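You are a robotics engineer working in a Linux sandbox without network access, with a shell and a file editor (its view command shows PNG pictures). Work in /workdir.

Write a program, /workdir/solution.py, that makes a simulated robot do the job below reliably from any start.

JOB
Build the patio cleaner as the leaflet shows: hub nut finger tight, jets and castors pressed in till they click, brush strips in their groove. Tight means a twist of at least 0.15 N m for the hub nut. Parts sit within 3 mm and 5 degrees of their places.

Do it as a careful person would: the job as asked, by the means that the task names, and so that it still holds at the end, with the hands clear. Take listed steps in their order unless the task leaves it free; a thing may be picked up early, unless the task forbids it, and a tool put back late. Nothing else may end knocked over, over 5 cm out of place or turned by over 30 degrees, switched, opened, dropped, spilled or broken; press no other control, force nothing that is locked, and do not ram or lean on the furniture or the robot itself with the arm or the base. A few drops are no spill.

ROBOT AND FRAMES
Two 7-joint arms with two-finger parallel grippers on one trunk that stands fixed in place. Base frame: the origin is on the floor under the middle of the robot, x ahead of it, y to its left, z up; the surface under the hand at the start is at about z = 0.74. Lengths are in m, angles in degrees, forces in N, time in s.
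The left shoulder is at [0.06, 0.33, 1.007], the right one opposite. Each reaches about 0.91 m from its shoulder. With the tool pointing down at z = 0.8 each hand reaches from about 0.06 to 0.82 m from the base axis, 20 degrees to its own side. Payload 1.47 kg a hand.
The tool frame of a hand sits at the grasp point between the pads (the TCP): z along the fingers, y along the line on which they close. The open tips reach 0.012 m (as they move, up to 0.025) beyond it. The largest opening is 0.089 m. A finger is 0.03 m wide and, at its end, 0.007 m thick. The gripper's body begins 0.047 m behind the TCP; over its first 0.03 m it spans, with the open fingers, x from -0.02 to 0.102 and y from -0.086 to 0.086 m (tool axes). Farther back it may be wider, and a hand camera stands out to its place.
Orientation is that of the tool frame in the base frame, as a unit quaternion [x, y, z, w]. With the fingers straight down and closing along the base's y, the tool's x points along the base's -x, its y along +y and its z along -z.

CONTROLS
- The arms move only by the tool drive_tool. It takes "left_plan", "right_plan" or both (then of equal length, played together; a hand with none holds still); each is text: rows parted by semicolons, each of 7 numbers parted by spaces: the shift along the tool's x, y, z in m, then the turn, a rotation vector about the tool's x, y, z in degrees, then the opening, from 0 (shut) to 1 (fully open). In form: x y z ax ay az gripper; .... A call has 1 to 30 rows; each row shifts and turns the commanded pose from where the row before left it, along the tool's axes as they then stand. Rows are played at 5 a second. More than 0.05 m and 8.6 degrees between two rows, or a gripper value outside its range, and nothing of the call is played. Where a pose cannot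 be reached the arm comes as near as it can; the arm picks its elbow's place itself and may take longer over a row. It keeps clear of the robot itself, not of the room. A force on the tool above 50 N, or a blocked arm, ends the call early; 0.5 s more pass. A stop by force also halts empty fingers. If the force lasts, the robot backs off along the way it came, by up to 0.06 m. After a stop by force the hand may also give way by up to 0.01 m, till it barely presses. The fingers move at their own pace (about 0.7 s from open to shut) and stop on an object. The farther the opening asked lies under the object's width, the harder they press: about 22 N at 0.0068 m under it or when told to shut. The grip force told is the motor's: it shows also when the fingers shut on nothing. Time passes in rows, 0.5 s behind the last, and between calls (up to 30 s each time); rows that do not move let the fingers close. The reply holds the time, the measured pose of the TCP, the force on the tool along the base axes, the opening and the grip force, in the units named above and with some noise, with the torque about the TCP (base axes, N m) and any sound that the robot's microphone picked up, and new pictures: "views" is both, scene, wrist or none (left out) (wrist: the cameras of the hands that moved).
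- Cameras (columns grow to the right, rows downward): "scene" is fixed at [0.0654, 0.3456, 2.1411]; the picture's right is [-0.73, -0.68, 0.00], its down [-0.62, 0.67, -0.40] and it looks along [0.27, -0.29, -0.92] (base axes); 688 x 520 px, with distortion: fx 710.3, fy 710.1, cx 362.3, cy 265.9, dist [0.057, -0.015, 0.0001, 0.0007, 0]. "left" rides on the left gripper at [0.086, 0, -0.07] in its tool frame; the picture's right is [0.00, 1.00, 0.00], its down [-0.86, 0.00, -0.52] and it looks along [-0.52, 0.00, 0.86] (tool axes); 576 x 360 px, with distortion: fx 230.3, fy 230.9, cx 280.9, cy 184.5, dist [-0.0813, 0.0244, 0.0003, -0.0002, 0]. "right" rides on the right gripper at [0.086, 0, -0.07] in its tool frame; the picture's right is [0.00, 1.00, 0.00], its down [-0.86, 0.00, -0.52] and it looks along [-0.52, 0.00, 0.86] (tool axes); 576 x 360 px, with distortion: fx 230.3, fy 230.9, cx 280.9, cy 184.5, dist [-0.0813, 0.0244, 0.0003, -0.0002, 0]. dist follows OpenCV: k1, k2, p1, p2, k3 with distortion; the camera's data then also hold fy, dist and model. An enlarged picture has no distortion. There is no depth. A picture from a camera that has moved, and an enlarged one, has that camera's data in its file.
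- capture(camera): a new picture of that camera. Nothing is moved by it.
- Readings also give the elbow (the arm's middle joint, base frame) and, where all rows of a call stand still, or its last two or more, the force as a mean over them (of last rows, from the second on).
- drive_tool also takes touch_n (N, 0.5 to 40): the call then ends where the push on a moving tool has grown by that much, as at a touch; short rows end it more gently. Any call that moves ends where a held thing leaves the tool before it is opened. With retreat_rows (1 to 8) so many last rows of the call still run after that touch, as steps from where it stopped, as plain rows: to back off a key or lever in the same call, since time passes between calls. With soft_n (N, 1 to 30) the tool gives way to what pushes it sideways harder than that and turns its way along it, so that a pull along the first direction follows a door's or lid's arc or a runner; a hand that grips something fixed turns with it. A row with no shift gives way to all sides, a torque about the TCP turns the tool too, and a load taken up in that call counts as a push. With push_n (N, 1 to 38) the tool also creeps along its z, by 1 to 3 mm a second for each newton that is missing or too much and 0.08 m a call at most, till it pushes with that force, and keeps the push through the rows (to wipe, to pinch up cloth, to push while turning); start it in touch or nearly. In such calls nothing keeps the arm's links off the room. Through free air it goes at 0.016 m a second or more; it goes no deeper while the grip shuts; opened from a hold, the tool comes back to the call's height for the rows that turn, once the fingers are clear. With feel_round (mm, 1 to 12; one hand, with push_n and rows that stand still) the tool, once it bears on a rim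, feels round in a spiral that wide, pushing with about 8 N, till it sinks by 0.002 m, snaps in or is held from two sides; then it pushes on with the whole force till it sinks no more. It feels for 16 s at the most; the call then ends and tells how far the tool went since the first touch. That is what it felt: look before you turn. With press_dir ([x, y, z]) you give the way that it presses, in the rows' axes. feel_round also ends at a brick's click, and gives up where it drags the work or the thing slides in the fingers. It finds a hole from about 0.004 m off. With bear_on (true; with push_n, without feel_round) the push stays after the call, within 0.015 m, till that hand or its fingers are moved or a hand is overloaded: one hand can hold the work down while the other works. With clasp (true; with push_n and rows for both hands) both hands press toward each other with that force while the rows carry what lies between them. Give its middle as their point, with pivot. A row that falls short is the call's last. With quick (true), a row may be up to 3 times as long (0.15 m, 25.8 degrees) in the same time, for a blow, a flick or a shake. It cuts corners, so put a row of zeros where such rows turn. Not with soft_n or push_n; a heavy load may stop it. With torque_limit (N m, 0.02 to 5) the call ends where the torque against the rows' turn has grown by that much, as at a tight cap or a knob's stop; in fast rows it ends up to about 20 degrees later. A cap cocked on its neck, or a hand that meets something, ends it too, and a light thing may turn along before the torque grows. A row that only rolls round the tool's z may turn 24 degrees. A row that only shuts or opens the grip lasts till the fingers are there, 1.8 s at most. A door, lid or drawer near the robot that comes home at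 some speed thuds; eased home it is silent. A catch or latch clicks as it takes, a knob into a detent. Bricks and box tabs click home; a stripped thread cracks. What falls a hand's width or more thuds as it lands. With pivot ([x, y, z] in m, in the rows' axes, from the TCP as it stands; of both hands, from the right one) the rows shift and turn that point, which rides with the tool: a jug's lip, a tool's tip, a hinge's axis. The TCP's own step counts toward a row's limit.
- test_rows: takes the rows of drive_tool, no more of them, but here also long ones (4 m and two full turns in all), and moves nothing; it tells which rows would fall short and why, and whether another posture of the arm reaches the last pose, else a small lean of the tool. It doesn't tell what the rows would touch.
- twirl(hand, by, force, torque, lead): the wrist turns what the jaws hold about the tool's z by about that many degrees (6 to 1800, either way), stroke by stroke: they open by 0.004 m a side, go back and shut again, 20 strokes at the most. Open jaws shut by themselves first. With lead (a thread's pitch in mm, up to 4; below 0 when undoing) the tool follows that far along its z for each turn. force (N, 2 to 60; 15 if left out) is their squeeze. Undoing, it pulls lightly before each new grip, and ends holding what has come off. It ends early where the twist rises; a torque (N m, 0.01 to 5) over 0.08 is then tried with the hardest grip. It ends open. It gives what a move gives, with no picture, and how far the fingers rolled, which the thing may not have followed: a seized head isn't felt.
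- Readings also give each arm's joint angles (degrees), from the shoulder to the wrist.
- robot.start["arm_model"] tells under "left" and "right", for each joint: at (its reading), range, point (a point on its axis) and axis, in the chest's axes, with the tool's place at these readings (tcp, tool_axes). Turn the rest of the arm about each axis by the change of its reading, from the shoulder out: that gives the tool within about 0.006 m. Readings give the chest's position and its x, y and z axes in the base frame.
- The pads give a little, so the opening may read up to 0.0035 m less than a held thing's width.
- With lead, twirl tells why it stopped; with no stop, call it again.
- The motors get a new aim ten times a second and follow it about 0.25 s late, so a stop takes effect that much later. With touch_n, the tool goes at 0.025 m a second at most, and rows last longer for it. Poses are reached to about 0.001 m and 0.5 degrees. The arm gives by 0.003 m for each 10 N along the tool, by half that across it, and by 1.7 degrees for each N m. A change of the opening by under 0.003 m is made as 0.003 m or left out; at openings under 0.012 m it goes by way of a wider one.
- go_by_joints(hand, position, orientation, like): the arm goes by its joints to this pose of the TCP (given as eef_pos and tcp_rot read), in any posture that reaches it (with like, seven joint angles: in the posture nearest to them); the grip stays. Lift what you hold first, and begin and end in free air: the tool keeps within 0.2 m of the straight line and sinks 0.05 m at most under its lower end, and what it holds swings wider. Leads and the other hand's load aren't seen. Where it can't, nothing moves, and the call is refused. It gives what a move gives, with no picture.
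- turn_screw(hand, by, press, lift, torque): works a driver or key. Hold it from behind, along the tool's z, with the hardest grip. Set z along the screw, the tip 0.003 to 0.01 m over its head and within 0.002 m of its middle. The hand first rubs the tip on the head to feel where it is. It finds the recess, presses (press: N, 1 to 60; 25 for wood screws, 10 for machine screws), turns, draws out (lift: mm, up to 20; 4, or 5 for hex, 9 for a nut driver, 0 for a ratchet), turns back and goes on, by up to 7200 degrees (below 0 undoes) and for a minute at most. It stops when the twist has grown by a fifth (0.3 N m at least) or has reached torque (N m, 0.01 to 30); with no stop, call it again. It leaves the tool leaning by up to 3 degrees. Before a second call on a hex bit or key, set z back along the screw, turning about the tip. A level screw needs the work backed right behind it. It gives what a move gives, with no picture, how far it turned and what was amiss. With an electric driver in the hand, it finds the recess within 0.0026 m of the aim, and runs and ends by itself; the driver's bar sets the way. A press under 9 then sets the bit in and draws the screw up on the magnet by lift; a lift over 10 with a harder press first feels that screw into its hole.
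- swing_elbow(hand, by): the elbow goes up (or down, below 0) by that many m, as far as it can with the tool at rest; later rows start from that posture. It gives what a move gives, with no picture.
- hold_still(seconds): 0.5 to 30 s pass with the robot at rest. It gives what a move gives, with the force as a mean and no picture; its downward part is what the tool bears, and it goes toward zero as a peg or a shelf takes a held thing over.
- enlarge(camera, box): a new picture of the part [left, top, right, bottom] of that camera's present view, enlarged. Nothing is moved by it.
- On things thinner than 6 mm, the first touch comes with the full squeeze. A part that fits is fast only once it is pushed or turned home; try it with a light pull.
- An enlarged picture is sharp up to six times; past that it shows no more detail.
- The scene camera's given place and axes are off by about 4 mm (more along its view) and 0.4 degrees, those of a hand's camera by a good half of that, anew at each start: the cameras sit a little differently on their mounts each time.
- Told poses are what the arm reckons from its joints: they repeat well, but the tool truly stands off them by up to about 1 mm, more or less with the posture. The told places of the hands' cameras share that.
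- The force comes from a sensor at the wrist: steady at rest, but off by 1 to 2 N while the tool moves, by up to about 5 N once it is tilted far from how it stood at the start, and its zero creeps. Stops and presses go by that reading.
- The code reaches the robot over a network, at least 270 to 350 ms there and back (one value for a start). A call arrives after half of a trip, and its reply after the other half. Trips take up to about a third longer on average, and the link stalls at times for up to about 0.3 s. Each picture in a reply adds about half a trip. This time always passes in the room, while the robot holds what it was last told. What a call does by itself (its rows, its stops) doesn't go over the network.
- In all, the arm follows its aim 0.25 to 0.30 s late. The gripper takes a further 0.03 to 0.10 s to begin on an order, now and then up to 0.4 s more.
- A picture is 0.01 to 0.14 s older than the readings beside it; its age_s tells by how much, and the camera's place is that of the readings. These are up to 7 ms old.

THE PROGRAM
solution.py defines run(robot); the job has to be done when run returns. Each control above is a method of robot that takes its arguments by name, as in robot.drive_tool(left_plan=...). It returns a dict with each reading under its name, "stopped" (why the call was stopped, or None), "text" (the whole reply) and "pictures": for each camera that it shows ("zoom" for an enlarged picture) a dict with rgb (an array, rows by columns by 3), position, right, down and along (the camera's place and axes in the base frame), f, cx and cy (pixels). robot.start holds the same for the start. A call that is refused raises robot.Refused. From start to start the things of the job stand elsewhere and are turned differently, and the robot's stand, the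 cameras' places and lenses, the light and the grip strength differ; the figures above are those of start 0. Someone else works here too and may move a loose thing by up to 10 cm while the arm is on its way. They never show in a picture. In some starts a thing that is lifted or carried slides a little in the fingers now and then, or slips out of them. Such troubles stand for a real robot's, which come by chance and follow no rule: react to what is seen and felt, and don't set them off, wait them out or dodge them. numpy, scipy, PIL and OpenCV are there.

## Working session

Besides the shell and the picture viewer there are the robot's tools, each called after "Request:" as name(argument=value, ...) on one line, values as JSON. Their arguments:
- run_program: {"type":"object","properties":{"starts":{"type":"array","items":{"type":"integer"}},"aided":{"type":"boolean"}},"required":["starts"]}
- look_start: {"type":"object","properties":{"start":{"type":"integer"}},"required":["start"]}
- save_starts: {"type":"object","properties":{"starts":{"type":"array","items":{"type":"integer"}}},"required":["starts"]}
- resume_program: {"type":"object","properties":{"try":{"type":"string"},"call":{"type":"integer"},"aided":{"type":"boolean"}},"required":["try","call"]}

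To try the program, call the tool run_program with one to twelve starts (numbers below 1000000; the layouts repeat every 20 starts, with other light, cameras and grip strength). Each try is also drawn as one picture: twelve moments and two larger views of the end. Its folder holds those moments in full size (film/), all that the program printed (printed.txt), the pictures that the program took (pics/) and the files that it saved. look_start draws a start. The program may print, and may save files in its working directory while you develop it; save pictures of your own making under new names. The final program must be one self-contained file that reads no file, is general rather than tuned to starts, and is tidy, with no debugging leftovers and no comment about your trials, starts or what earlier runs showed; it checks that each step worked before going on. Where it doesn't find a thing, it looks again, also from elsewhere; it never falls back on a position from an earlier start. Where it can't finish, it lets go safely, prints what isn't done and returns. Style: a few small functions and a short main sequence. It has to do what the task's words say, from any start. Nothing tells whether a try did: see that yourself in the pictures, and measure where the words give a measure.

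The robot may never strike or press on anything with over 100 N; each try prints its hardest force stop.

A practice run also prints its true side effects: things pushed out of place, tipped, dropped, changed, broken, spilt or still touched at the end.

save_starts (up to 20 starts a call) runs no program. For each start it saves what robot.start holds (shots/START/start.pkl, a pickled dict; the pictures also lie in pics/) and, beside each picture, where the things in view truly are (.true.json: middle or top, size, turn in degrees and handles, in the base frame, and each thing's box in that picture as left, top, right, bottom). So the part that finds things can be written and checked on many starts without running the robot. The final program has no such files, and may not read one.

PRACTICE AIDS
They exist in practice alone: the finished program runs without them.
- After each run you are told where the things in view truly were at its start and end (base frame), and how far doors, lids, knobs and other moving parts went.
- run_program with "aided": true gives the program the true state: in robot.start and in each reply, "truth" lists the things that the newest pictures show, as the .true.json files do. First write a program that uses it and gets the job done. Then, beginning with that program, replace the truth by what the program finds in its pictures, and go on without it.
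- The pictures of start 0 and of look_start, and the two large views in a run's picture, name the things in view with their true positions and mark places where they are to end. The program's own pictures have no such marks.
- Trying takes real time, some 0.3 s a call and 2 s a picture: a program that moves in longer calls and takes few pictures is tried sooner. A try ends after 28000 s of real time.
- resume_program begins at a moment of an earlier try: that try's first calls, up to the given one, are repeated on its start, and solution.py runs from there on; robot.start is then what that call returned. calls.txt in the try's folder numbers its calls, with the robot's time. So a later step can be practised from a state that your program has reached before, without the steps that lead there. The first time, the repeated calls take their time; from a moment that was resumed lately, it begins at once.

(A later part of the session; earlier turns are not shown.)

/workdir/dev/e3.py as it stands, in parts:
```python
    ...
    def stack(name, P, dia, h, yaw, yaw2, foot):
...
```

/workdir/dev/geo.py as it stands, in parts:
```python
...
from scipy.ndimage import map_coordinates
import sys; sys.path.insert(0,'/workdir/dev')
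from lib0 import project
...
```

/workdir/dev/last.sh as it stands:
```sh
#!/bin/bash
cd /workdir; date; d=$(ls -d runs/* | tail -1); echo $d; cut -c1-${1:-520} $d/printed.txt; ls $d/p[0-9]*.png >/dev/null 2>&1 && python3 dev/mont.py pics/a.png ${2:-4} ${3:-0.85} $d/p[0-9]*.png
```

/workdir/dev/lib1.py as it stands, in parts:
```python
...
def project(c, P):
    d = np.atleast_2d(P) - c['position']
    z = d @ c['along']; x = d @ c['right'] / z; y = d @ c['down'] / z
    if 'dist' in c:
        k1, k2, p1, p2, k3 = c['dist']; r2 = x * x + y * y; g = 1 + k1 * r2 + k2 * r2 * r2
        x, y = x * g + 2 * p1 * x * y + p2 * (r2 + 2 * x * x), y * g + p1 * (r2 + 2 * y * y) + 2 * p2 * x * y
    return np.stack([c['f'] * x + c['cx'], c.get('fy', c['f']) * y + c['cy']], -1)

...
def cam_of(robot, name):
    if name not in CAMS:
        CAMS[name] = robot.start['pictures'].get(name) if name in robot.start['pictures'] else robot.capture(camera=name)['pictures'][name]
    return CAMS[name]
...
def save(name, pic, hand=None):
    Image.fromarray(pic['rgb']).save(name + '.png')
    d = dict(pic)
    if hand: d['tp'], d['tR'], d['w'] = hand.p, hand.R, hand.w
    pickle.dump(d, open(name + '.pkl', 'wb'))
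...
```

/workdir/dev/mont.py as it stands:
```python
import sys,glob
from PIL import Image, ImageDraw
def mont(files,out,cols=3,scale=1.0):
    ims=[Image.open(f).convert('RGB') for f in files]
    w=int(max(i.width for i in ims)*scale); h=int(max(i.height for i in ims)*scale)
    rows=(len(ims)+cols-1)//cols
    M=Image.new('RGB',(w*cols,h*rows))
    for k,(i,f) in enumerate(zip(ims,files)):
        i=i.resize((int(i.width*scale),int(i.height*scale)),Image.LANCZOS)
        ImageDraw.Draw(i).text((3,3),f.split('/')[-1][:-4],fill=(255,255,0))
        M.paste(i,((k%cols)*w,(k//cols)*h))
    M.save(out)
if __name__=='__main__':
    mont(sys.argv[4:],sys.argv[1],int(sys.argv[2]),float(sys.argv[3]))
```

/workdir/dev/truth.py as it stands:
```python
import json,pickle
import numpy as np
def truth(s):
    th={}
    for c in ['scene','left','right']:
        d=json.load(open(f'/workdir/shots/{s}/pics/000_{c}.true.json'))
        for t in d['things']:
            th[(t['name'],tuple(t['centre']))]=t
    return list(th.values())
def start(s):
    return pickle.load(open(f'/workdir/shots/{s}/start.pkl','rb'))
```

Request:
run_program(starts=[1,21], aided=true)

```text
start 1: the program ran to its end; ended at 91 s after 63 calls; force stops 0; side effects: none; picture: runs/006_start1/film.png
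truly, at the start (base frame, m): ball bearing middle [0.265, -0.143, 0.753], turned -127.0 degrees; nylon sleeve middle [0.425, -0.312, 0.755], turned -25.0 degrees; spray bar middle [0.377, -0.25, 0.758], turned -90.0 degrees; brush strip middle [0.314, 0.272, 0.766], turned 104.0 degrees; brush strip middle [0.391, 0.25, 0.766], turned 87.0 degrees; brush strip middle [0.455, 0.258, 0.766], turned -81.0 degrees; brush strip middle [0.555, 0.252, 0.766], turned 53.0 degrees; hub nut middle [0.323, -0.339, 0.757], turned 49.0 degrees; water jet middle [0.597, 0.075, 0.749], turned 71.0 degrees; water jet middle [0.485, -0.282, 0.759], turned 168.0 degrees; ball castor middle [0.6, -0.18, 0.753], turned -64.0 degrees; ball castor middle [0.523, -0.217, 0.774], turned -90.0 degrees; ball castor middle [0.57, -0.243, 0.764], turned 10.0 degrees; ball castor middle [0.561, -0.314, 0.764], turned -48.0 degrees; cleaner deck middle [0.445, 0.0, 0.779], turned -90.0 degrees; cleaner job board middle [0.425, 0.0, 0.754], turned -90.0 degrees
truly, at the end (base frame, m): ball bearing middle [0.265, -0.143, 0.753], turned -127.0 degrees; nylon sleeve middle [0.425, -0.312, 0.755], turned -25.0 degrees; spray bar middle [0.377, -0.25, 0.758], turned -90.0 degrees; brush strip middle [0.314, 0.272, 0.766], turned 104.0 degrees; brush strip middle [0.391, 0.25, 0.766], turned 87.0 degrees; brush strip middle [0.445, 0.099, 0.8], turned 0.0 degrees; brush strip middle [0.555, 0.252, 0.766], turned 53.0 degrees; hub nut middle [0.323, -0.339, 0.757], turned 49.0 degrees; water jet middle [0.597, 0.075, 0.749], turned 71.0 degrees; water jet middle [0.485, -0.282, 0.759], turned 168.0 degrees; ball castor middle [0.6, -0.18, 0.753], turned -64.0 degrees; ball castor middle [0.35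, -0.095, 0.8], turned -90.0 degrees; ball castor middle [0.57, -0.243, 0.764], turned 10.0 degrees; ball castor middle [0.561, -0.314, 0.764], turned -48.0 degrees; cleaner deck middle [0.446, 0.001, 0.779], turned -90.0 degrees; cleaner job board middle [0.425, 0.0, 0.754], turned -90.0 degrees
  -3  35  -3] 
   TRUE step ball castor [0.35, -0.095, 0.8] -90.0 0 [0.778, 0.821]
   TRUE sc cleaner deck [0.446, 0.001, 0.779] -90.0 0 [0.75, 0.808]
open t 51.6 p [ 0.3494 -0.0951  0.821 ] err [0.2 0.2 3.1] yaw 44.6 w 0.0449 g 0.1 F [-0.1 -0.1  0.1] T [ 0.02 -0.03  0.  ] q [ 70  -4 -31 148  -3  35  -3] 
   TRUE left ball castor [0.35, -0.095, 0.8] -90.0 0 [0.779, 0.821]
   TRUE strip brush strip [0.391, 0.25, 0.766] 87.0 0 [0.75, 0.781]
   TRUE strip brush strip [0.455, 0.258, 0.766] -81.0 0 [0.75, 0.781]
grip t 65.6 p [0.4672 0.2596 0.7876] err [ 0.2 -0.3 -0.4] yaw -81.0 w 0.0079 g 24.8 F [ 0.  -0.3 -0.1] T [ 0.04 -0.01  0.  ] q [ 12   8  -2 141   1  30 -71] 
   TRUE strip_held brush strip [0.455, 0.258, 0.836] -81.0 0 [0.821, 0.852]
above t 73.0 p [0.4456 0.1105 0.8349] err [ 0.6 -0.5 -0.1] yaw -0.0 w 0.0079 g 24.5 F [-0.1 -0.1 -0.1] T [ 0.01 -0.03  0.  ] q [ 22   7   8 133  -2  41  31] 
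   TRUE strip_above brush strip [0.444, 0.099, 0.813] 0.0 0 [0.797, 0.829]
step t 75.1 p [0.4455 0.1106 0.8326] err [ 0.5 -0.4 -0.4] yaw -0.0 w 0.0079 g 24.0 F [ 0.   0.  -0.1] T [0. 0. 0.] q [ 22   7   8 133  -2  40  31] 
step t 76.6 p [0.4453 0.1106 0.8308] err [ 0.3 -0.4 -0.2] yaw -0.0 w 0.0079 g 24.4 F [-0.1  0.  -0.3] T [ 0.   -0.01  0.  ] q [ 22   7   8 133  -2  40  31] 
step t 78.1 p [0.4458 0.1105 0.8291] err [ 0.8 -0.5  0.1] yaw -0.0 w 0.0079 g 24.9 F [ 0.4 -0.1  1.2] T [-0.03  0.09  0.01] q [ 21   8   8 133  -2  40  31] 
step t 79.6 p [0.4457 0.1107 0.8285] err [ 0.7 -0.3  1.5] yaw -0.0 w 0.0079 g 24.6 F [0.2 0.4 2.9] T [-0.06  0.21 -0.02] q [ 21   8   8 133  -2  40  31] 
step t 81.1 p [0.4463 0.1109 0.8276] err [ 1.3 -0.1  2.6] yaw -0.0 w 0.0079 g 24.6 F [0.  1.3 5.3] T [-0.09  0.33  0.01] q [ 21   8   8 133  -1  40  31] 
step t 82.6 p [0.4465 0.111  0.8263] err [1.5 0.  3.3] yaw -0.0 w 0.0079 g 24.5 F [1.  2.  5.4] T [-0.06  0.3   0.  ] q [ 21   8   8 133  -1  39  31] 
step t 84.0 p [0.4466 0.111  0.8246] err [1.6 0.  3.6] yaw -0.0 w 0.0079 g 24.9 F [0.9 2.  6.3] T [-0.09  0.31  0.05] q [ 21   8   8 133  -1  39  31] 
step t 85.5 p [0.4467 0.1111 0.8245] err [0. 0. 0.] yaw 0.3 w 0.0079 g 24.9 F [-0.8  3.   9.6] T [-0.12  0.28  0.04] q [ 21   8   8 133  -1  39  31] 
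step t 87.0 p [0.4465 0.1105 0.8214] err [-0.2 -0.6 -1.1] yaw 0.3 w 0.0079 g 24.9 F [-1.7  2.5  8. ] T [ 0.08 -0.24 -0.07] q [ 22   8   8 134  -3  38  32] 
   TRUE strip_in brush strip [0.446, 0.099, 0.8] 0.0 1 [0.784, 0.817]
   TRUE strip_left brush strip [0.445, 0.099, 0.8] 0.0 0 [0.784, 0.815]

start 21: the program ran to its end; ended at 92 s after 63 calls; force stops 0; side effects: none; picture: runs/006_start21/film.png
truly, at the start (base frame, m): ball bearing middle [0.265, -0.143, 0.753], turned -127.0 degrees; nylon sleeve middle [0.425, -0.312, 0.755], turned -25.0 degrees; spray bar middle [0.377, -0.25, 0.758], turned -90.0 degrees; brush strip middle [0.314, 0.272, 0.766], turned 104.0 degrees; brush strip middle [0.391, 0.25, 0.766], turned 87.0 degrees; brush strip middle [0.455, 0.258, 0.766], turned -81.0 degrees; brush strip middle [0.555, 0.252, 0.766], turned 53.0 degrees; hub nut middle [0.323, -0.339, 0.757], turned 49.0 degrees; water jet middle [0.597, 0.075, 0.749], turned 71.0 degrees; water jet middle [0.485, -0.282, 0.759], turned 168.0 degrees; ball castor middle [0.6, -0.18, 0.753], turned -64.0 degrees; ball castor middle [0.523, -0.217, 0.774], turned -90.0 degrees; ball castor middle [0.57, -0.243, 0.764], turned 10.0 degrees; ball castor middle [0.561, -0.314, 0.764], turned -48.0 degrees; cleaner deck middle [0.445, 0.0, 0.779], turned -90.0 degrees; cleaner job board middle [0.425, 0.0, 0.754], turned -90.0 degrees
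truly, at the end (base frame, m): ball bearing middle [0.265, -0.143, 0.753], turned -127.0 degrees; nylon sleeve middle [0.425, -0.312, 0.755], turned -25.0 degrees; spray bar middle [0.377, -0.25, 0.758], turned -90.0 degrees; brush strip middle [0.314, 0.273, 0.766], turned 104.0 degrees; brush strip middle [0.391, 0.25, 0.766], turned 87.0 degrees; brush strip middle [0.446, 0.099, 0.8], turned 0.0 degrees; brush strip middle [0.555, 0.252, 0.766], turned 53.0 degrees; hub nut middle [0.323, -0.339, 0.757], turned 49.0 degrees; water jet middle [0.597, 0.075, 0.749], turned 71.0 degrees; water jet middle [0.485, -0.282, 0.759], turned 168.0 degrees; ball castor middle [0.6, -0.18, 0.753], turned -64.0 degrees; ball castor middle [0.35, -0.096, 0.8], turned -90.0 degrees; ball castor middle [0.57, -0.243, 0.764], turned 10.0 degrees; ball castor middle [0.561, -0.314, 0.764], turned -48.0 degrees; cleaner deck middle [0.445, 0.001, 0.779], turned -90.0 degrees; cleaner job board middle [0.425, 0.0, 0.754], turned -90.0 degrees
4] 
   TRUE step ball castor [0.35, -0.096, 0.8] -90.0 0 [0.778, 0.821]
   TRUE sc cleaner deck [0.445, 0.0, 0.779] -90.0 0 [0.75, 0.809]
open t 52.3 p [ 0.3496 -0.0957  0.8211] err [-0.1  0.   1.8] yaw 45.0 w 0.0448 g 0.0 F [-0.2 -0.1  0. ] T [ 0.02 -0.02  0.  ] q [ 63  -4 -24 148  -3  35  -4] 
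   TRUE left ball castor [0.35, -0.096, 0.8] -90.0 0 [0.779, 0.821]
   TRUE strip brush strip [0.391, 0.25, 0.766] 87.0 0 [0.75, 0.781]
   TRUE strip brush strip [0.456, 0.258, 0.766] -81.0 0 [0.75, 0.781]
grip t 66.3 p [0.4678 0.2602 0.7886] err [0.8 0.3 0.6] yaw -81.0 w 0.008 g 27.6 F [-0.4  0.  -0.2] T [-0.02 -0.07  0.  ] q [ 24   9 -14 140   4  31 -74] 
   TRUE strip_held brush strip [0.456, 0.258, 0.836] -82.0 0 [0.821, 0.852]
above t 73.4 p [0.4457 0.111  0.8363] err [0.7 0.  1.3] yaw -0.0 w 0.0076 g 27.8 F [ 0.   0.  -0.3] T [ 0.   -0.03 -0.02] q [ 33   6  -4 133   1  41  29] 
   TRUE strip_above brush strip [0.446, 0.1, 0.813] -1.0 0 [0.797, 0.829]
step t 75.6 p [0.4453 0.1111 0.8336] err [0.3 0.1 0.6] yaw -0.0 w 0.0076 g 28.2 F [ 0.1  0.  -0.5] T [ 0.    0.   -0.01] q [ 33   7  -4 133   1  40  29] 
step t 77.1 p [0.4452 0.1109 0.8318] err [ 0.2 -0.1  0.8] yaw -0.0 w 0.0076 g 28.1 F [-0.2 -0.1 -0.2] T [ 0.   -0.05 -0.01] q [ 33   7  -4 133   1  40  29] 
step t 78.5 p [0.4453 0.1111 0.8295] err [0.3 0.1 0.5] yaw -0.0 w 0.0076 g 27.8 F [ 0.2 -0.1 -0.3] T [0.01 0.   0.  ] q [ 33   7  -4 133   1  40  29] 
step t 80.0 p [0.4457 0.1105 0.8284] err [ 0.7 -0.5  1.4] yaw -0.0 w 0.008 g 28.0 F [ 0.7 -1.8  1.4] T [-0.04  0.    0.04] q [ 33   8  -4 133   1  40  29] 
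step t 81.5 p [0.4452 0.1104 0.8255] err [ 0.2 -0.6  0.5] yaw -0.0 w 0.008 g 27.9 F [-0.1 -0.9 -0.5] T [-0.08 -0.07  0.05] q [ 33   8  -4 133   0  39  30] 
step t 82.9 p [0.4455 0.1103 0.8236] err [ 0.5 -0.7  0.6] yaw -0.0 w 0.0076 g 27.6 F [ 0.  -0.2 -0.2] T [-0.02 -0.04  0.01] q [ 33   8  -4 133   0  38  29] 
step t 84.4 p [0.4456 0.1105 0.8229] err [ 0.6 -0.5  1.9] yaw -0.0 w 0.0076 g 27.5 F [ 0.4 -1.   2.1] T [-0.09  0.06  0.02] q [ 33   8  -3 133   1  38  29] 
step t 85.9 p [0.4456 0.1105 0.8228] err [ 0.6 -0.5  3.8] yaw -0.0 w 0.0076 g 27.8 F [-1.3  0.6  7.1] T [-0.08  0.17  0.02] q [ 33   8  -3 133   1  38  29] 
step t 87.4 p [0.4458 0.1103 0.8228] err [0. 0. 0.] yaw -0.1 w 0.0076 g 28.0 F [-3.2  1.6 11.5] T [-0.02  0.09 -0.05] q [ 33   8  -3 133   1  38  29] 
   TRUE strip_in brush strip [0.446, 0.099, 0.8] 0.0 0 [0.784, 0.815]
   TRUE strip_left brush strip [0.446, 0.099, 0.8] 0.0 0 [0.784, 0.815]
```

```bash
cd /workdir; dev/last.sh 330; ls -ld --time-style=full-iso runs/00[67]*/printed.txt; grep step runs/006*/printed.txt | cut -c1-250
```

```text
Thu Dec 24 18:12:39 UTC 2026
runs/006_start21
grip t 19.7 p [ 0.524  -0.2171  0.795 ] err [ 1.  -0.1  0. ] yaw 45.0 w 0.026 g 28.1 F [-0.5  0.   0.3] T [0.05 0.01 0.  ] q [ 48  20 -34 126  18  38 -45] 
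   TRUE held ball castor [0.523, -0.217, 0.834] -90.0 1 [0.813, 0.855]
above t 26.3 p [ 0.3491 -0.0964  0.839 ] err [ 0.3 -0.2 -1. ] yaw 45.0 w 0.026 g 27.6 F [ 0.1 -0.2 -0.4] T [0.02 0.02 0.  ] q [ 63  -7 -24 148  -5  39  -2] 
   TRUE above ball castor [0.349, -0.097, 0.818] -90.0 1 [0.797, 0.839]
in t 28.0 p [ 0.3494 -0.0961  0.8312] err [ 0.6  0.1 -0.8] yaw 45.0 w 0.026 g 27.6 F [ 0.1 -0.5 -0.6] T [0.07 0.01 0.  ] q [ 63  -6 -24 148  -4  37  -3] 
step t 29.5 p [ 0.3493 -0.0963  0.8297] err [ 0.5 -0.1 -0.8] yaw 45.0 w 0.026 g 28.2 F [ 0.1 -0.2 -0.5] T [0.03 0.02 0.  ] q [ 63  -5 -24 148  -4  37  -3] 
step t 31.0 p [ 0.349  -0.0963  0.8285] err [ 0.2 -0.1 -0.5] yaw 45.0 w 0.026 g 27.7 F [ 0.3 -0.2 -0.5] T [0.03 0.03 0.  ] q [ 63  -5 -24 148  -4  37  -3] 
step t 32.5 p [ 0.3492 -0.0963  0.8269] err [ 0.4 -0.1 -0.6] yaw 45.0 w 0.026 g 28.4 F [ 0.1 -0.1 -0.5] T [0.03 0.01 0.  ] q [ 63  -5 -24 148  -4  36  -3] 
step t 34.0 p [ 0.3492 -0.0961  0.825 ] err [ 0.4  0.1 -1. ] yaw 45.0 w 0.026 g 28.1 F [ 0.1 -0.1 -0.5] T [0.03 0.02 0.  ] q [ 63  -5 -24 148  -4  36  -3] 
   TRUE step ball castor [0.349, -0.096, 0.804] -90.0 0 [0.782, 0.825]
   TRUE sc cleaner deck [0.445, 0.0, 0.779] -90.0 0 [0.75, 0.808]
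step t 37.0 p [ 0.3489 -0.0961  0.8237] err [ 0.1  0.1 -0.8] yaw 45.0 w 0.026 g 27.7 F [ 0.1 -0.1 -0.6] T [0.03 0.02 0.  ] q [ 63  -4 -24 148  -4  36  -3] 
step t 38.4 p [ 0.349  -0.0961  0.8223] err [ 0.2  0.1 -0.7] yaw 45.0 w 0.026 g 27.8 F [ 0.2 -0.2 -0.4] T [0.06 0.01 0.  ] q [ 63  -4 -24 148  -4  35  -3] 
step t 39.9 p [ 0.3492 -0.096   0.8212] err [ 0.4  0.2 -0.3] yaw 45.0 w 0.026 g 28.0 F [-0.2 -0.2  0.5] T [0.01 0.   0.  ] q [ 63  -4 -24 148  -3  35  -3] 
step t 41.4 p [ 0.3495 -0.0957  0.8211] err [0.7 0.5 1.1] yaw 45.0 w 0.026 g 27.8 F [-1.3 -1.3  5. ] T [-0.03  0.01 -0.01] q [ 63  -4 -24 148  -3  35  -3] 
   TRUE step ball castor [0.349, -0.096, 0.8] -90.0 0 [0.779, 0.821]
   TRUE sc cleaner deck [0.445, 0.0, 0.779] -90.0 0 [0.75, 0.808]
step t 44.3 p [ 0.3495 -0.0957  0.821 ] err [0.7 0.5 2.5] yaw 45.0 w 0.026 g 27.9 F [-2.3 -2.5  7.7] T [-0.05  0.07  0.  ] q [ 63  -4 -24 148  -3  35  -4] 
step t 45.8 p [ 0.3495 -0.0957  0.8209] err [0.7 0.5 3.9] yaw 45.0 w 0.026 g 27.4 F [-4.2 -4.2 12.7] T [-0.11  0.1   0.  ] q [ 63  -4 -24 148  -3  35  -4] 
step t 47.3 p [ 0.3497 -0.0957  0.8208] err [0. 0. 0.] yaw 45.0 w 0.026 g 27.7 F [-4.5 -4.4 14.8] T [-0.11  0.12  0.  ] q [ 63  -4 -24 148  -3  35  -4] 
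step t 48.7 p [ 0.3497 -0.0957  0.8208] err [-0.   0.   1.5] yaw 45.0 w 0.026 g 28.2 F [-4.  -4.7 16.7] T [-0.1   0.13  0.  ] q [ 63  -4 -24 148  -3  35  -4] 
   TRUE step ball castor [0.35, -0.096, 0.8] -90.0 0 [0.778, 0.821]
   TRUE sc cleaner deck [0.445, 0.0, 0.779] -90.0 0 [0.75, 0.809]
open t 52.3 p [ 0.3496 -0.0957  0.8211] err [-0.1  0.   1.8] yaw 45.0 w 0.0448 g 0.0 F [-0.2 -0.1  0. ] T [ 0.02 -0.02  0.  ] q [ 63  -4 -24 148  -3  35  -4] 
   TRUE left ball castor [0.35, -0.096, 0.8] -90.0 0 [0.779, 0.821]
   TRUE strip brush strip [0.391, 0.25, 0.766] 87.0 0 [0.75, 0.781]
   TRUE strip brush strip [0.456, 0.258, 0.766] -81.0 0 [0.75, 0.781]
grip t 66.3 p [0.4678 0.2602 0.7886] err [0.8 0.3 0.6] yaw -81.0 w 0.008 g 27.6 F [-0.4  0.  -0.2] T [-0.02 -0.07  0.  ] q [ 24   9 -14 140   4  31 -74] 
   TRUE strip_held brush strip [0.456, 0.258, 0.836] -82.0 0 [0.821, 0.852]
above t 73.4 p [0.4457 0.111  0.8363] err [0.7 0.  1.3] yaw -0.0 w 0.0076 g 27.8 F [ 0.   0.  -0.3] T [ 0.   -0.03 -0.02] q [ 33   6  -4 133   1  41  29] 
   TRUE strip_above brush strip [0.446, 0.1, 0.813] -1.0 0 [0.797, 0.829]
step t 75.6 p [0.4453 0.1111 0.8336] err [0.3 0.1 0.6] yaw -0.0 w 0.0076 g 28.2 F [ 0.1  0.  -0.5] T [ 0.    0.   -0.01] q [ 33   7  -4 133   1  40  29] 
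step t 77.1 p [0.4452 0.1109 0.8318] err [ 0.2 -0.1  0.8] yaw -0.0 w 0.0076 g 28.1 F [-0.2 -0.1 -0.2] T [ 0.   -0.05 -0.01] q [ 33   7  -4 133   1  40  29] 
step t 78.5 p [0.4453 0.1111 0.8295] err [0.3 0.1 0.5] yaw -0.0 w 0.0076 g 27.8 F [ 0.2 -0.1 -0.3] T [0.01 0.   0.  ] q [ 33   7  -4 133   1  40  29] 
step t 80.0 p [0.4457 0.1105 0.8284] err [ 0.7 -0.5  1.4] yaw -0.0 w 0.008 g 28.0 F [ 0.7 -1.8  1.4] T [-0.04  0.    0.04] q [ 33   8  -4 133   1  40  29] 
step t 81.5 p [0.4452 0.1104 0.8255] err [ 0.2 -0.6  0.5] yaw -0.0 w 0.008 g 27.9 F [-0.1 -0.9 -0.5] T [-0.08 -0.07  0.05] q [ 33   8  -4 133   0  39  30] 
step t 82.9 p [0.4455 0.1103 0.8236] err [ 0.5 -0.7  0.6] yaw -0.0 w 0.0076 g 27.6 F [ 0.  -0.2 -0.2] T [-0.02 -0.04  0.01] q [ 33   8  -4 133   0  38  29] 
step t 84.4 p [0.4456 0.1105 0.8229] err [ 0.6 -0.5  1.9] yaw -0.0 w 0.0076 g 27.5 F [ 0.4 -1.   2.1] T [-0.09  0.06  0.02] q [ 33   8  -3 133   1  38  29] 
step t 85.9 p [0.4456 0.1105 0.8228] err [ 0.6 -0.5  3.8] yaw -0.0 w 0.0076 g 27.8 F [-1.3  0.6  7.1] T [-0.08  0.17  0.02] q [ 33   8  -3 133   1  38  29] 
step t 87.4 p [0.4458 0.1103 0.8228] err [0. 0. 0.] yaw -0.1 w 0.0076 g 28.0 F [-3.2  1.6 11.5] T [-0.02  0.09 -0.05] q [ 33   8  -3 133   1  38  29] 
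   TRUE strip_in brush strip [0.446, 0.099, 0.8] 0.0 0 [0.784, 0.815]
   TRUE strip_left brush strip [0.446, 0.099, 0.8] 0.0 0 [0.784, 0.815]
-rw-r--r-- 1 agent agent 5223 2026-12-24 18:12:24.736653114 +0000 runs/006_start1/printed.txt
-rw-r--r-- 1 agent agent 5250 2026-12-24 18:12:28.116060319 +0000 runs/006_start21/printed.txt
runs/006_start1/printed.txt:step t 28.4 p [ 0.349  -0.0955  0.8313] err [0.2 0.7 0.8] yaw 45.0 w 0.0261 g 24.6 F [-0.1 -0.2 -0.4] T [ 0.03 -0.01  0.  ] q [ 70  -6 -31 148  -5  37  -2] 
runs/006_start1/printed.txt:step t 29.9 p [ 0.3489 -0.0956  0.8294] err [0.1 0.6 0.4] yaw 45.0 w 0.0261 g 24.7 F [ 0.   0.  -0.5] T [0. 0. 0.] q [ 70  -6 -31 148  -5  37  -2] 
runs/006_start1/printed.txt:step t 31.5 p [ 0.349  -0.0956  0.8279] err [0.2 0.6 0.4] yaw 45.0 w 0.0261 g 24.9 F [ 0.1 -0.1 -0.4] T [0.01 0.02 0.  ] q [ 70  -5 -31 148  -4  36  -2] 
runs/006_start1/printed.txt:step t 33.0 p [ 0.3489 -0.0956  0.8267] err [0.1 0.6 0.7] yaw 45.0 w 0.0261 g 25.1 F [ 0.1 -0.2 -0.4] T [0.02 0.02 0.  ] q [ 70  -5 -31 148  -4  36  -2] 
runs/006_start1/printed.txt:   TRUE step ball castor [0.349, -0.096, 0.806] -90.0 0 [0.785, 0.827]
runs/006_start1/printed.txt:step t 35.9 p [ 0.349  -0.0955  0.8251] err [0.2 0.7 0.6] yaw 45.0 w 0.0261 g 24.8 F [ 0.  -0.1 -0.5] T [0.01 0.01 0.  ] q [ 70  -5 -31 148  -4  36  -3] 
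runs/006_start1/printed.txt:step t 37.4 p [ 0.3489 -0.0956  0.8236] err [0.1 0.6 0.6] yaw 45.0 w 0.0261 g 24.6 F [ 0.1 -0.1 -0.4] T [0.02 0.01 0.  ] q [ 70  -5 -31 148  -4  36  -3] 
runs/006_start1/printed.txt:step t 38.9 p [ 0.3489 -0.0957  0.8225] err [0.1 0.5 1. ] yaw 45.0 w 0.0261 g 24.7 F [ 0.1  0.1 -0.3] T [-0.01  0.01  0.  ] q [ 70  -4 -31 148  -4  35  -3] 
runs/006_start1/printed.txt:step t 40.3 p [ 0.349  -0.0955  0.821 ] err [0.2 0.7 1. ] yaw 45.0 w 0.0261 g 24.9 F [0.1 0.1 0.3] T [-0.01 -0.01  0.01] q [ 70  -4 -31 148  -4  35  -3] 
runs/006_start1/printed.txt:   TRUE step ball castor [0.349, -0.096, 0.8] -90.0 0 [0.779, 0.821]
runs/006_start1/printed.txt:step t 43.4 p [ 0.3491 -0.0954  0.8209] err [0.3 0.8 2.4] yaw 45.0 w 0.0261 g 25.4 F [-1.3 -1.5  5.1] T [-0.01  0.05  0.  ] q [ 70  -4 -31 148  -3  35  -3] 
runs/006_start1/printed.txt:step t 44.9 p [ 0.3492 -0.0953  0.8209] err [0. 0. 0.] yaw 44.6 w 0.0261 g 24.5 F [-2.5 -2.7  8. ] T [-0.06  0.08  0.  ] q [ 70  -4 -31 148  -3  35  -3] 
runs/006_start1/printed.txt:step t 46.4 p [ 0.3492 -0.0953  0.8208] err [-0.  -0.   1.4] yaw 44.6 w 0.0261 g 25.0 F [-4.3 -4.4 13. ] T [-0.1   0.13  0.01] q [ 70  -4 -31 148  -3  35  -3] 
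runs/006_start1/printed.txt:step t 47.9 p [ 0.3494 -0.0951  0.8207] err [0.2 0.2 2.8] yaw 44.6 w 0.0261 g 24.5 F [-4.7 -4.9 15.3] T [-0.11  0.16  0.  ] q [ 70  -4 -31 148  -3  35  -3] 
runs/006_start1/printed.txt:   TRUE step ball castor [0.35, -0.095, 0.8] -90.0 0 [0.778, 0.821]
runs/006_start1/printed.txt:step t 75.1 p [0.4455 0.1106 0.8326] err [ 0.5 -0.4 -0.4] yaw -0.0 w 0.0079 g 24.0 F [ 0.   0.  -0.1] T [0. 0. 0.] q [ 22   7   8 133  -2  40  31] 
runs/006_start1/printed.txt:step t 76.6 p [0.4453 0.1106 0.8308] err [ 0.3 -0.4 -0.2] yaw -0.0 w 0.0079 g 24.4 F [-0.1  0.  -0.3] T [ 0.   -0.01  0.  ] q [ 22   7   8 133  -2  40  31] 
runs/006_start1/printed.txt:step t 78.1 p [0.4458 0.1105 0.8291] err [ 0.8 -0.5  0.1] yaw -0.0 w 0.0079 g 24.9 F [ 0.4 -0.1  1.2] T [-0.03  0.09  0.01] q [ 21   8   8 133  -2  40  31] 
runs/006_start1/printed.txt:step t 79.6 p [0.4457 0.1107 0.8285] err [ 0.7 -0.3  1.5] yaw -0.0 w 0.0079 g 24.6 F [0.2 0.4 2.9] T [-0.06  0.21 -0.02] q [ 21   8   8 133  -2  40  31] 
runs/006_start1/printed.txt:step t 81.1 p [0.4463 0.1109 0.8276] err [ 1.3 -0.1  2.6] yaw -0.0 w 0.0079 g 24.6 F [0.  1.3 5.3] T [-0.09  0.33  0.01] q [ 21   8   8 133  -1  40  31] 
runs/006_start1/printed.txt:step t 82.6 p [0.4465 0.111  0.8263] err [1.5 0.  3.3] yaw -0.0 w 0.0079 g 24.5 F [1.  2.  5.4] T [-0.06  0.3   0.  ] q [ 21   8   8 133  -1  39  31] 
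runs/006_start1/printed.txt:step t 84.0 p [0.4466 0.111  0.8246] err [1.6 0.  3.6] yaw -0.0 w 0.0079 g 24.9 F [0.9 2.  6.3] T [-0.09  0.31  0.05] q [ 21   8   8 133  -1  39  31] 
runs/006_start1/printed.txt:step t 85.5 p [0.4467 0.1111 0.8245] err [0. 0. 0.] yaw 0.3 w 0.0079 g 24.9 F [-0.8  3.   9.6] T [-0.12  0.28  0.04] q [ 21   8   8 133  -1  39  31] 
runs/006_start1/printed.txt:step t 87.0 p [0.4465 0.1105 0.8214] err [-0.2 -0.6 -1.1] yaw 0.3 w 0.0079 g 24.9 F [-1.7  2.5  8. ] T [ 0.08 -0.24 -0.07] q [ 22   8   8 134  -3  38  32] 
runs/006_start21/printed.txt:step t 29.5 p [ 0.3493 -0.0963  0.8297] err [ 0.5 -0.1 -0.8] yaw 45.0 w 0.026 g 28.2 F [ 0.1 -0.2 -0.5] T [0.03 0.02 0.  ] q [ 63  -5 -24 148  -4  37  -3] 
runs/006_start21/printed.txt:step t 31.0 p [ 0.349  -0.0963  0.8285] err [ 0.2 -0.1 -0.5] yaw 45.0 w 0.026 g 27.7 F [ 0.3 -0.2 -0.5] T [0.03 0.03 0.  ] q [ 63  -5 -24 148  -4  37  -3] 
runs/006_start21/printed.txt:step t 32.5 p [ 0.3492 -0.0963  0.8269] err [ 0.4 -0.1 -0.6] yaw 45.0 w 0.026 g 28.4 F [ 0.1 -0.1 -0.5] T [0.03 0.01 0.  ] q [ 63  -5 -24 148  -4  36  -3] 
runs/006_start21/printed.txt:step t 34.0 p [ 0.3492 -0.0961  0.825 ] err [ 0.4  0.1 -1. ] yaw 45.0 w 0.026 g 28.1 F [ 0.1 -0.1 -0.5] T [0.03 0.02 0.  ] q [ 63  -5 -24 148  -4  36  -3] 
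runs/006_start21/printed.txt:   TRUE step ball castor [0.349, -0.096, 0.804] -90.0 0 [0.782, 0.825]
runs/006_start21/printed.txt:step t 37.0 p [ 0.3489 -0.0961  0.8237] err [ 0.1  0.1 -0.8] yaw 45.0 w 0.026 g 27.7 F [ 0.1 -0.1 -0.6] T [0.03 0.02 0.  ] q [ 63  -4 -24 148  -4  36  -3] 
runs/006_start21/printed.txt:step t 38.4 p [ 0.349  -0.0961  0.8223] err [ 0.2  0.1 -0.7] yaw 45.0 w 0.026 g 27.8 F [ 0.2 -0.2 -0.4] T [0.06 0.01 0.  ] q [ 63  -4 -24 148  -4  35  -3] 
runs/006_start21/printed.txt:step t 39.9 p [ 0.3492 -0.096   0.8212] err [ 0.4  0.2 -0.3] yaw 45.0 w 0.026 g 28.0 F [-0.2 -0.2  0.5] T [0.01 0.   0.  ] q [ 63  -4 -24 148  -3  35  -3] 
runs/006_start21/printed.txt:step t 41.4 p [ 0.3495 -0.0957  0.8211] err [0.7 0.5 1.1] yaw 45.0 w 0.026 g 27.8 F [-1.3 -1.3  5. ] T [-0.03  0.01 -0.01] q [ 63  -4 -24 148  -3  35  -3] 
runs/006_start21/printed.txt:   TRUE step ball castor [0.349, -0.096, 0.8] -90.0 0 [0.779, 0.821]
runs/006_start21/printed.txt:step t 44.3 p [ 0.3495 -0.0957  0.821 ] err [0.7 0.5 2.5] yaw 45.0 w 0.026 g 27.9 F [-2.3 -2.5  7.7] T [-0.05  0.07  0.  ] q [ 63  -4 -24 148  -3  35  -4] 
runs/006_start21/printed.txt:step t 45.8 p [ 0.3495 -0.0957  0.8209] err [0.7 0.5 3.9] yaw 45.0 w 0.026 g 27.4 F [-4.2 -4.2 12.7] T [-0.11  0.1   0.  ] q [ 63  -4 -24 148  -3  35  -4] 
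runs/006_start21/printed.txt:step t 47.3 p [ 0.3497 -0.0957  0.8208] err [0. 0. 0.] yaw 45.0 w 0.026 g 27.7 F [-4.5 -4.4 14.8] T [-0.11  0.12  0.  ] q [ 63  -4 -24 148  -3  35  -4] 
runs/006_start21/printed.txt:step t 48.7 p [ 0.3497 -0.0957  0.8208] err [-0.   0.   1.5] yaw 45.0 w 0.026 g 28.2 F [-4.  -4.7 16.7] T [-0.1   0.13  0.  ] q [ 63  -4 -24 148  -3  35  -4] 
runs/006_start21/printed.txt:   TRUE step ball castor [0.35, -0.096, 0.8] -90.0 0 [0.778, 0.821]
runs/006_start21/printed.txt:step t 75.6 p [0.4453 0.1111 0.8336] err [0.3 0.1 0.6] yaw -0.0 w 0.0076 g 28.2 F [ 0.1  0.  -0.5] T [ 0.    0.   -0.01] q [ 33   7  -4 133   1  40  29] 
runs/006_start21/printed.txt:step t 77.1 p [0.4452 0.1109 0.8318] err [ 0.2 -0.1  0.8] yaw -0.0 w 0.0076 g 28.1 F [-0.2 -0.1 -0.2] T [ 0.   -0.05 -0.01] q [ 33   7  -4 133   1  40  29] 
runs/006_start21/printed.txt:step t 78.5 p [0.4453 0.1111 0.8295] err [0.3 0.1 0.5] yaw -0.0 w 0.0076 g 27.8 F [ 0.2 -0.1 -0.3] T [0.01 0.   0.  ] q [ 33   7  -4 133   1  40  29] 
runs/006_start21/printed.txt:step t 80.0 p [0.4457 0.1105 0.8284] err [ 0.7 -0.5  1.4] yaw -0.0 w 0.008 g 28.0 F [ 0.7 -1.8  1.4] T [-0.04  0.    0.04] q [ 33   8  -4 133   1  40  29] 
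runs/006_start21/printed.txt:step t 81.5 p [0.4452 0.1104 0.8255] err [ 0.2 -0.6  0.5] yaw -0.0 w 0.008 g 27.9 F [-0.1 -0.9 -0.5] T [-0.08 -0.07  0.05] q [ 33   8  -4 133   0  39  30] 
runs/006_start21/printed.txt:step t 82.9 p [0.4455 0.1103 0.8236] err [ 0.5 -0.7  0.6] yaw -0.0 w 0.0076 g 27.6 F [ 0.  -0.2 -0.2] T [-0.02 -0.04  0.01] q [ 33   8  -4 133   0  38  29] 
runs/006_start21/printed.txt:step t 84.4 p [0.4456 0.1105 0.8229] err [ 0.6 -0.5  1.9] yaw -0.0 w 0.0076 g 27.5 F [ 0.4 -1.   2.1] T [-0.09  0.06  0.02] q [ 33   8  -3 133   1  38  29] 
runs/006_start21/printed.txt:step t 85.9 p [0.4456 0.1105 0.8228] err [ 0.6 -0.5  3.8] yaw -0.0 w 0.0076 g 27.8 F [-1.3  0.6  7.1] T [-0.08  0.17  0.02] q [ 33   8  -3 133   1  38  29] 
runs/006_start21/printed.txt:step t 87.4 p [0.4458 0.1103 0.8228] err [0. 0. 0.] yaw -0.1 w 0.0076 g 28.0 F [-3.2  1.6 11.5] T [-0.02  0.09 -0.05] q [ 33   8  -3 133   1  38  29] 
```

View /workdir/pics/a.png

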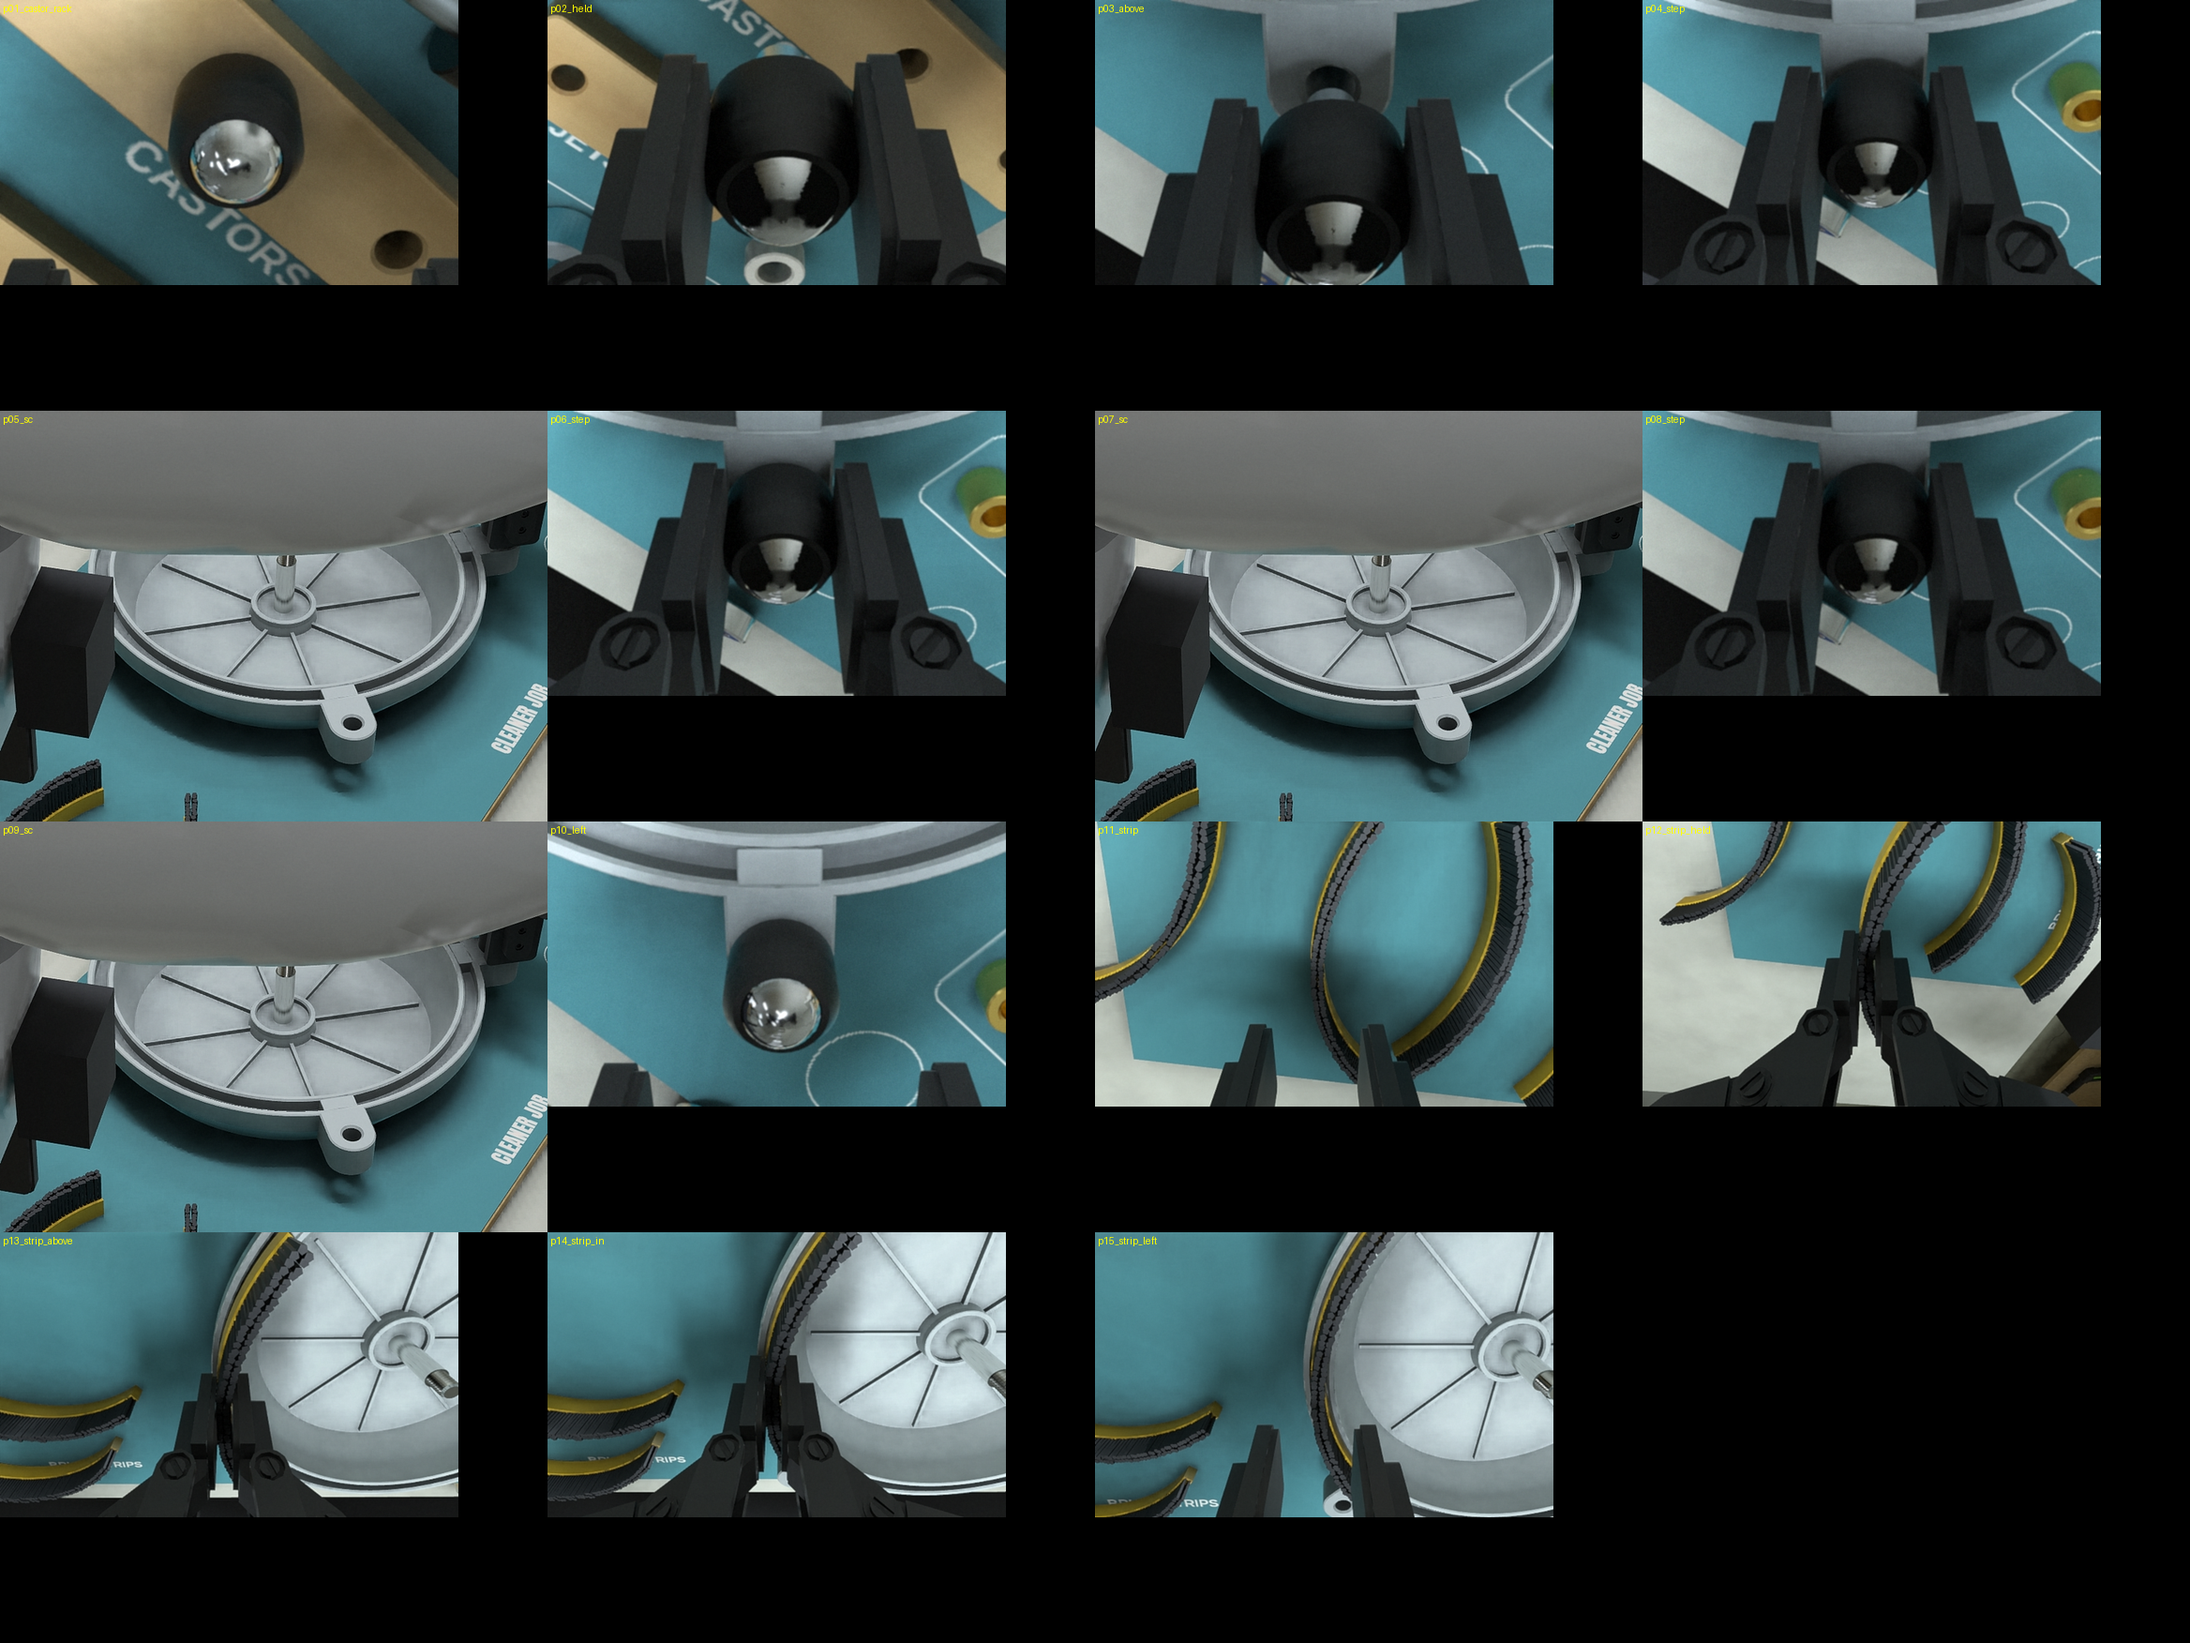

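```bash
cd /workdir; cat > dev/m3.py <<'E'
import sys; sys.path.insert(0,'/workdir/dev')
from geo import *
from truth import *
from PIL import Image
ims=[]
for s in range(20):
    c=start(s)['pictures']['scene']; D=np.array([t for t in truth(s) if t['name']=='cleaner deck'][0]['centre'])
    xs=np.arange(0.5,-0.26,-0.0025); ys=np.arange(0.55,-0.75,-0.0025)
    X,Y=np.meshgrid(xs,ys,indexing='ij'); P=np.stack([X+D[0],Y+D[1],X*0+0.74],-1)
    uv=project(c,P.reshape(-1,3)).reshape(*X.shape,2).astype(np.float32)
    im=cv2.remap(c['rgb'],uv[...,0],uv[...,1],1)
    for x in (0.2,0.3,-0.2): im[int((0.5-x)/0.0025),::4]=(255,0,0)
    for y in (0,0.1,-0.2,-0.3,-0.4,-0.5): im[::4,int((0.55-y)/0.0025)]=(255,0,0)
    cv2.putText(im,str(s),(5,20),0,.7,(255,255,0),2); ims.append(im)
Image.fromarray(np.vstack([np.hstack(ims[i:i+4]) for i in range(0,20,4)])).save('/workdir/pics/a.png')
E
python3 dev/m3.py
```

```text
(no output)
```

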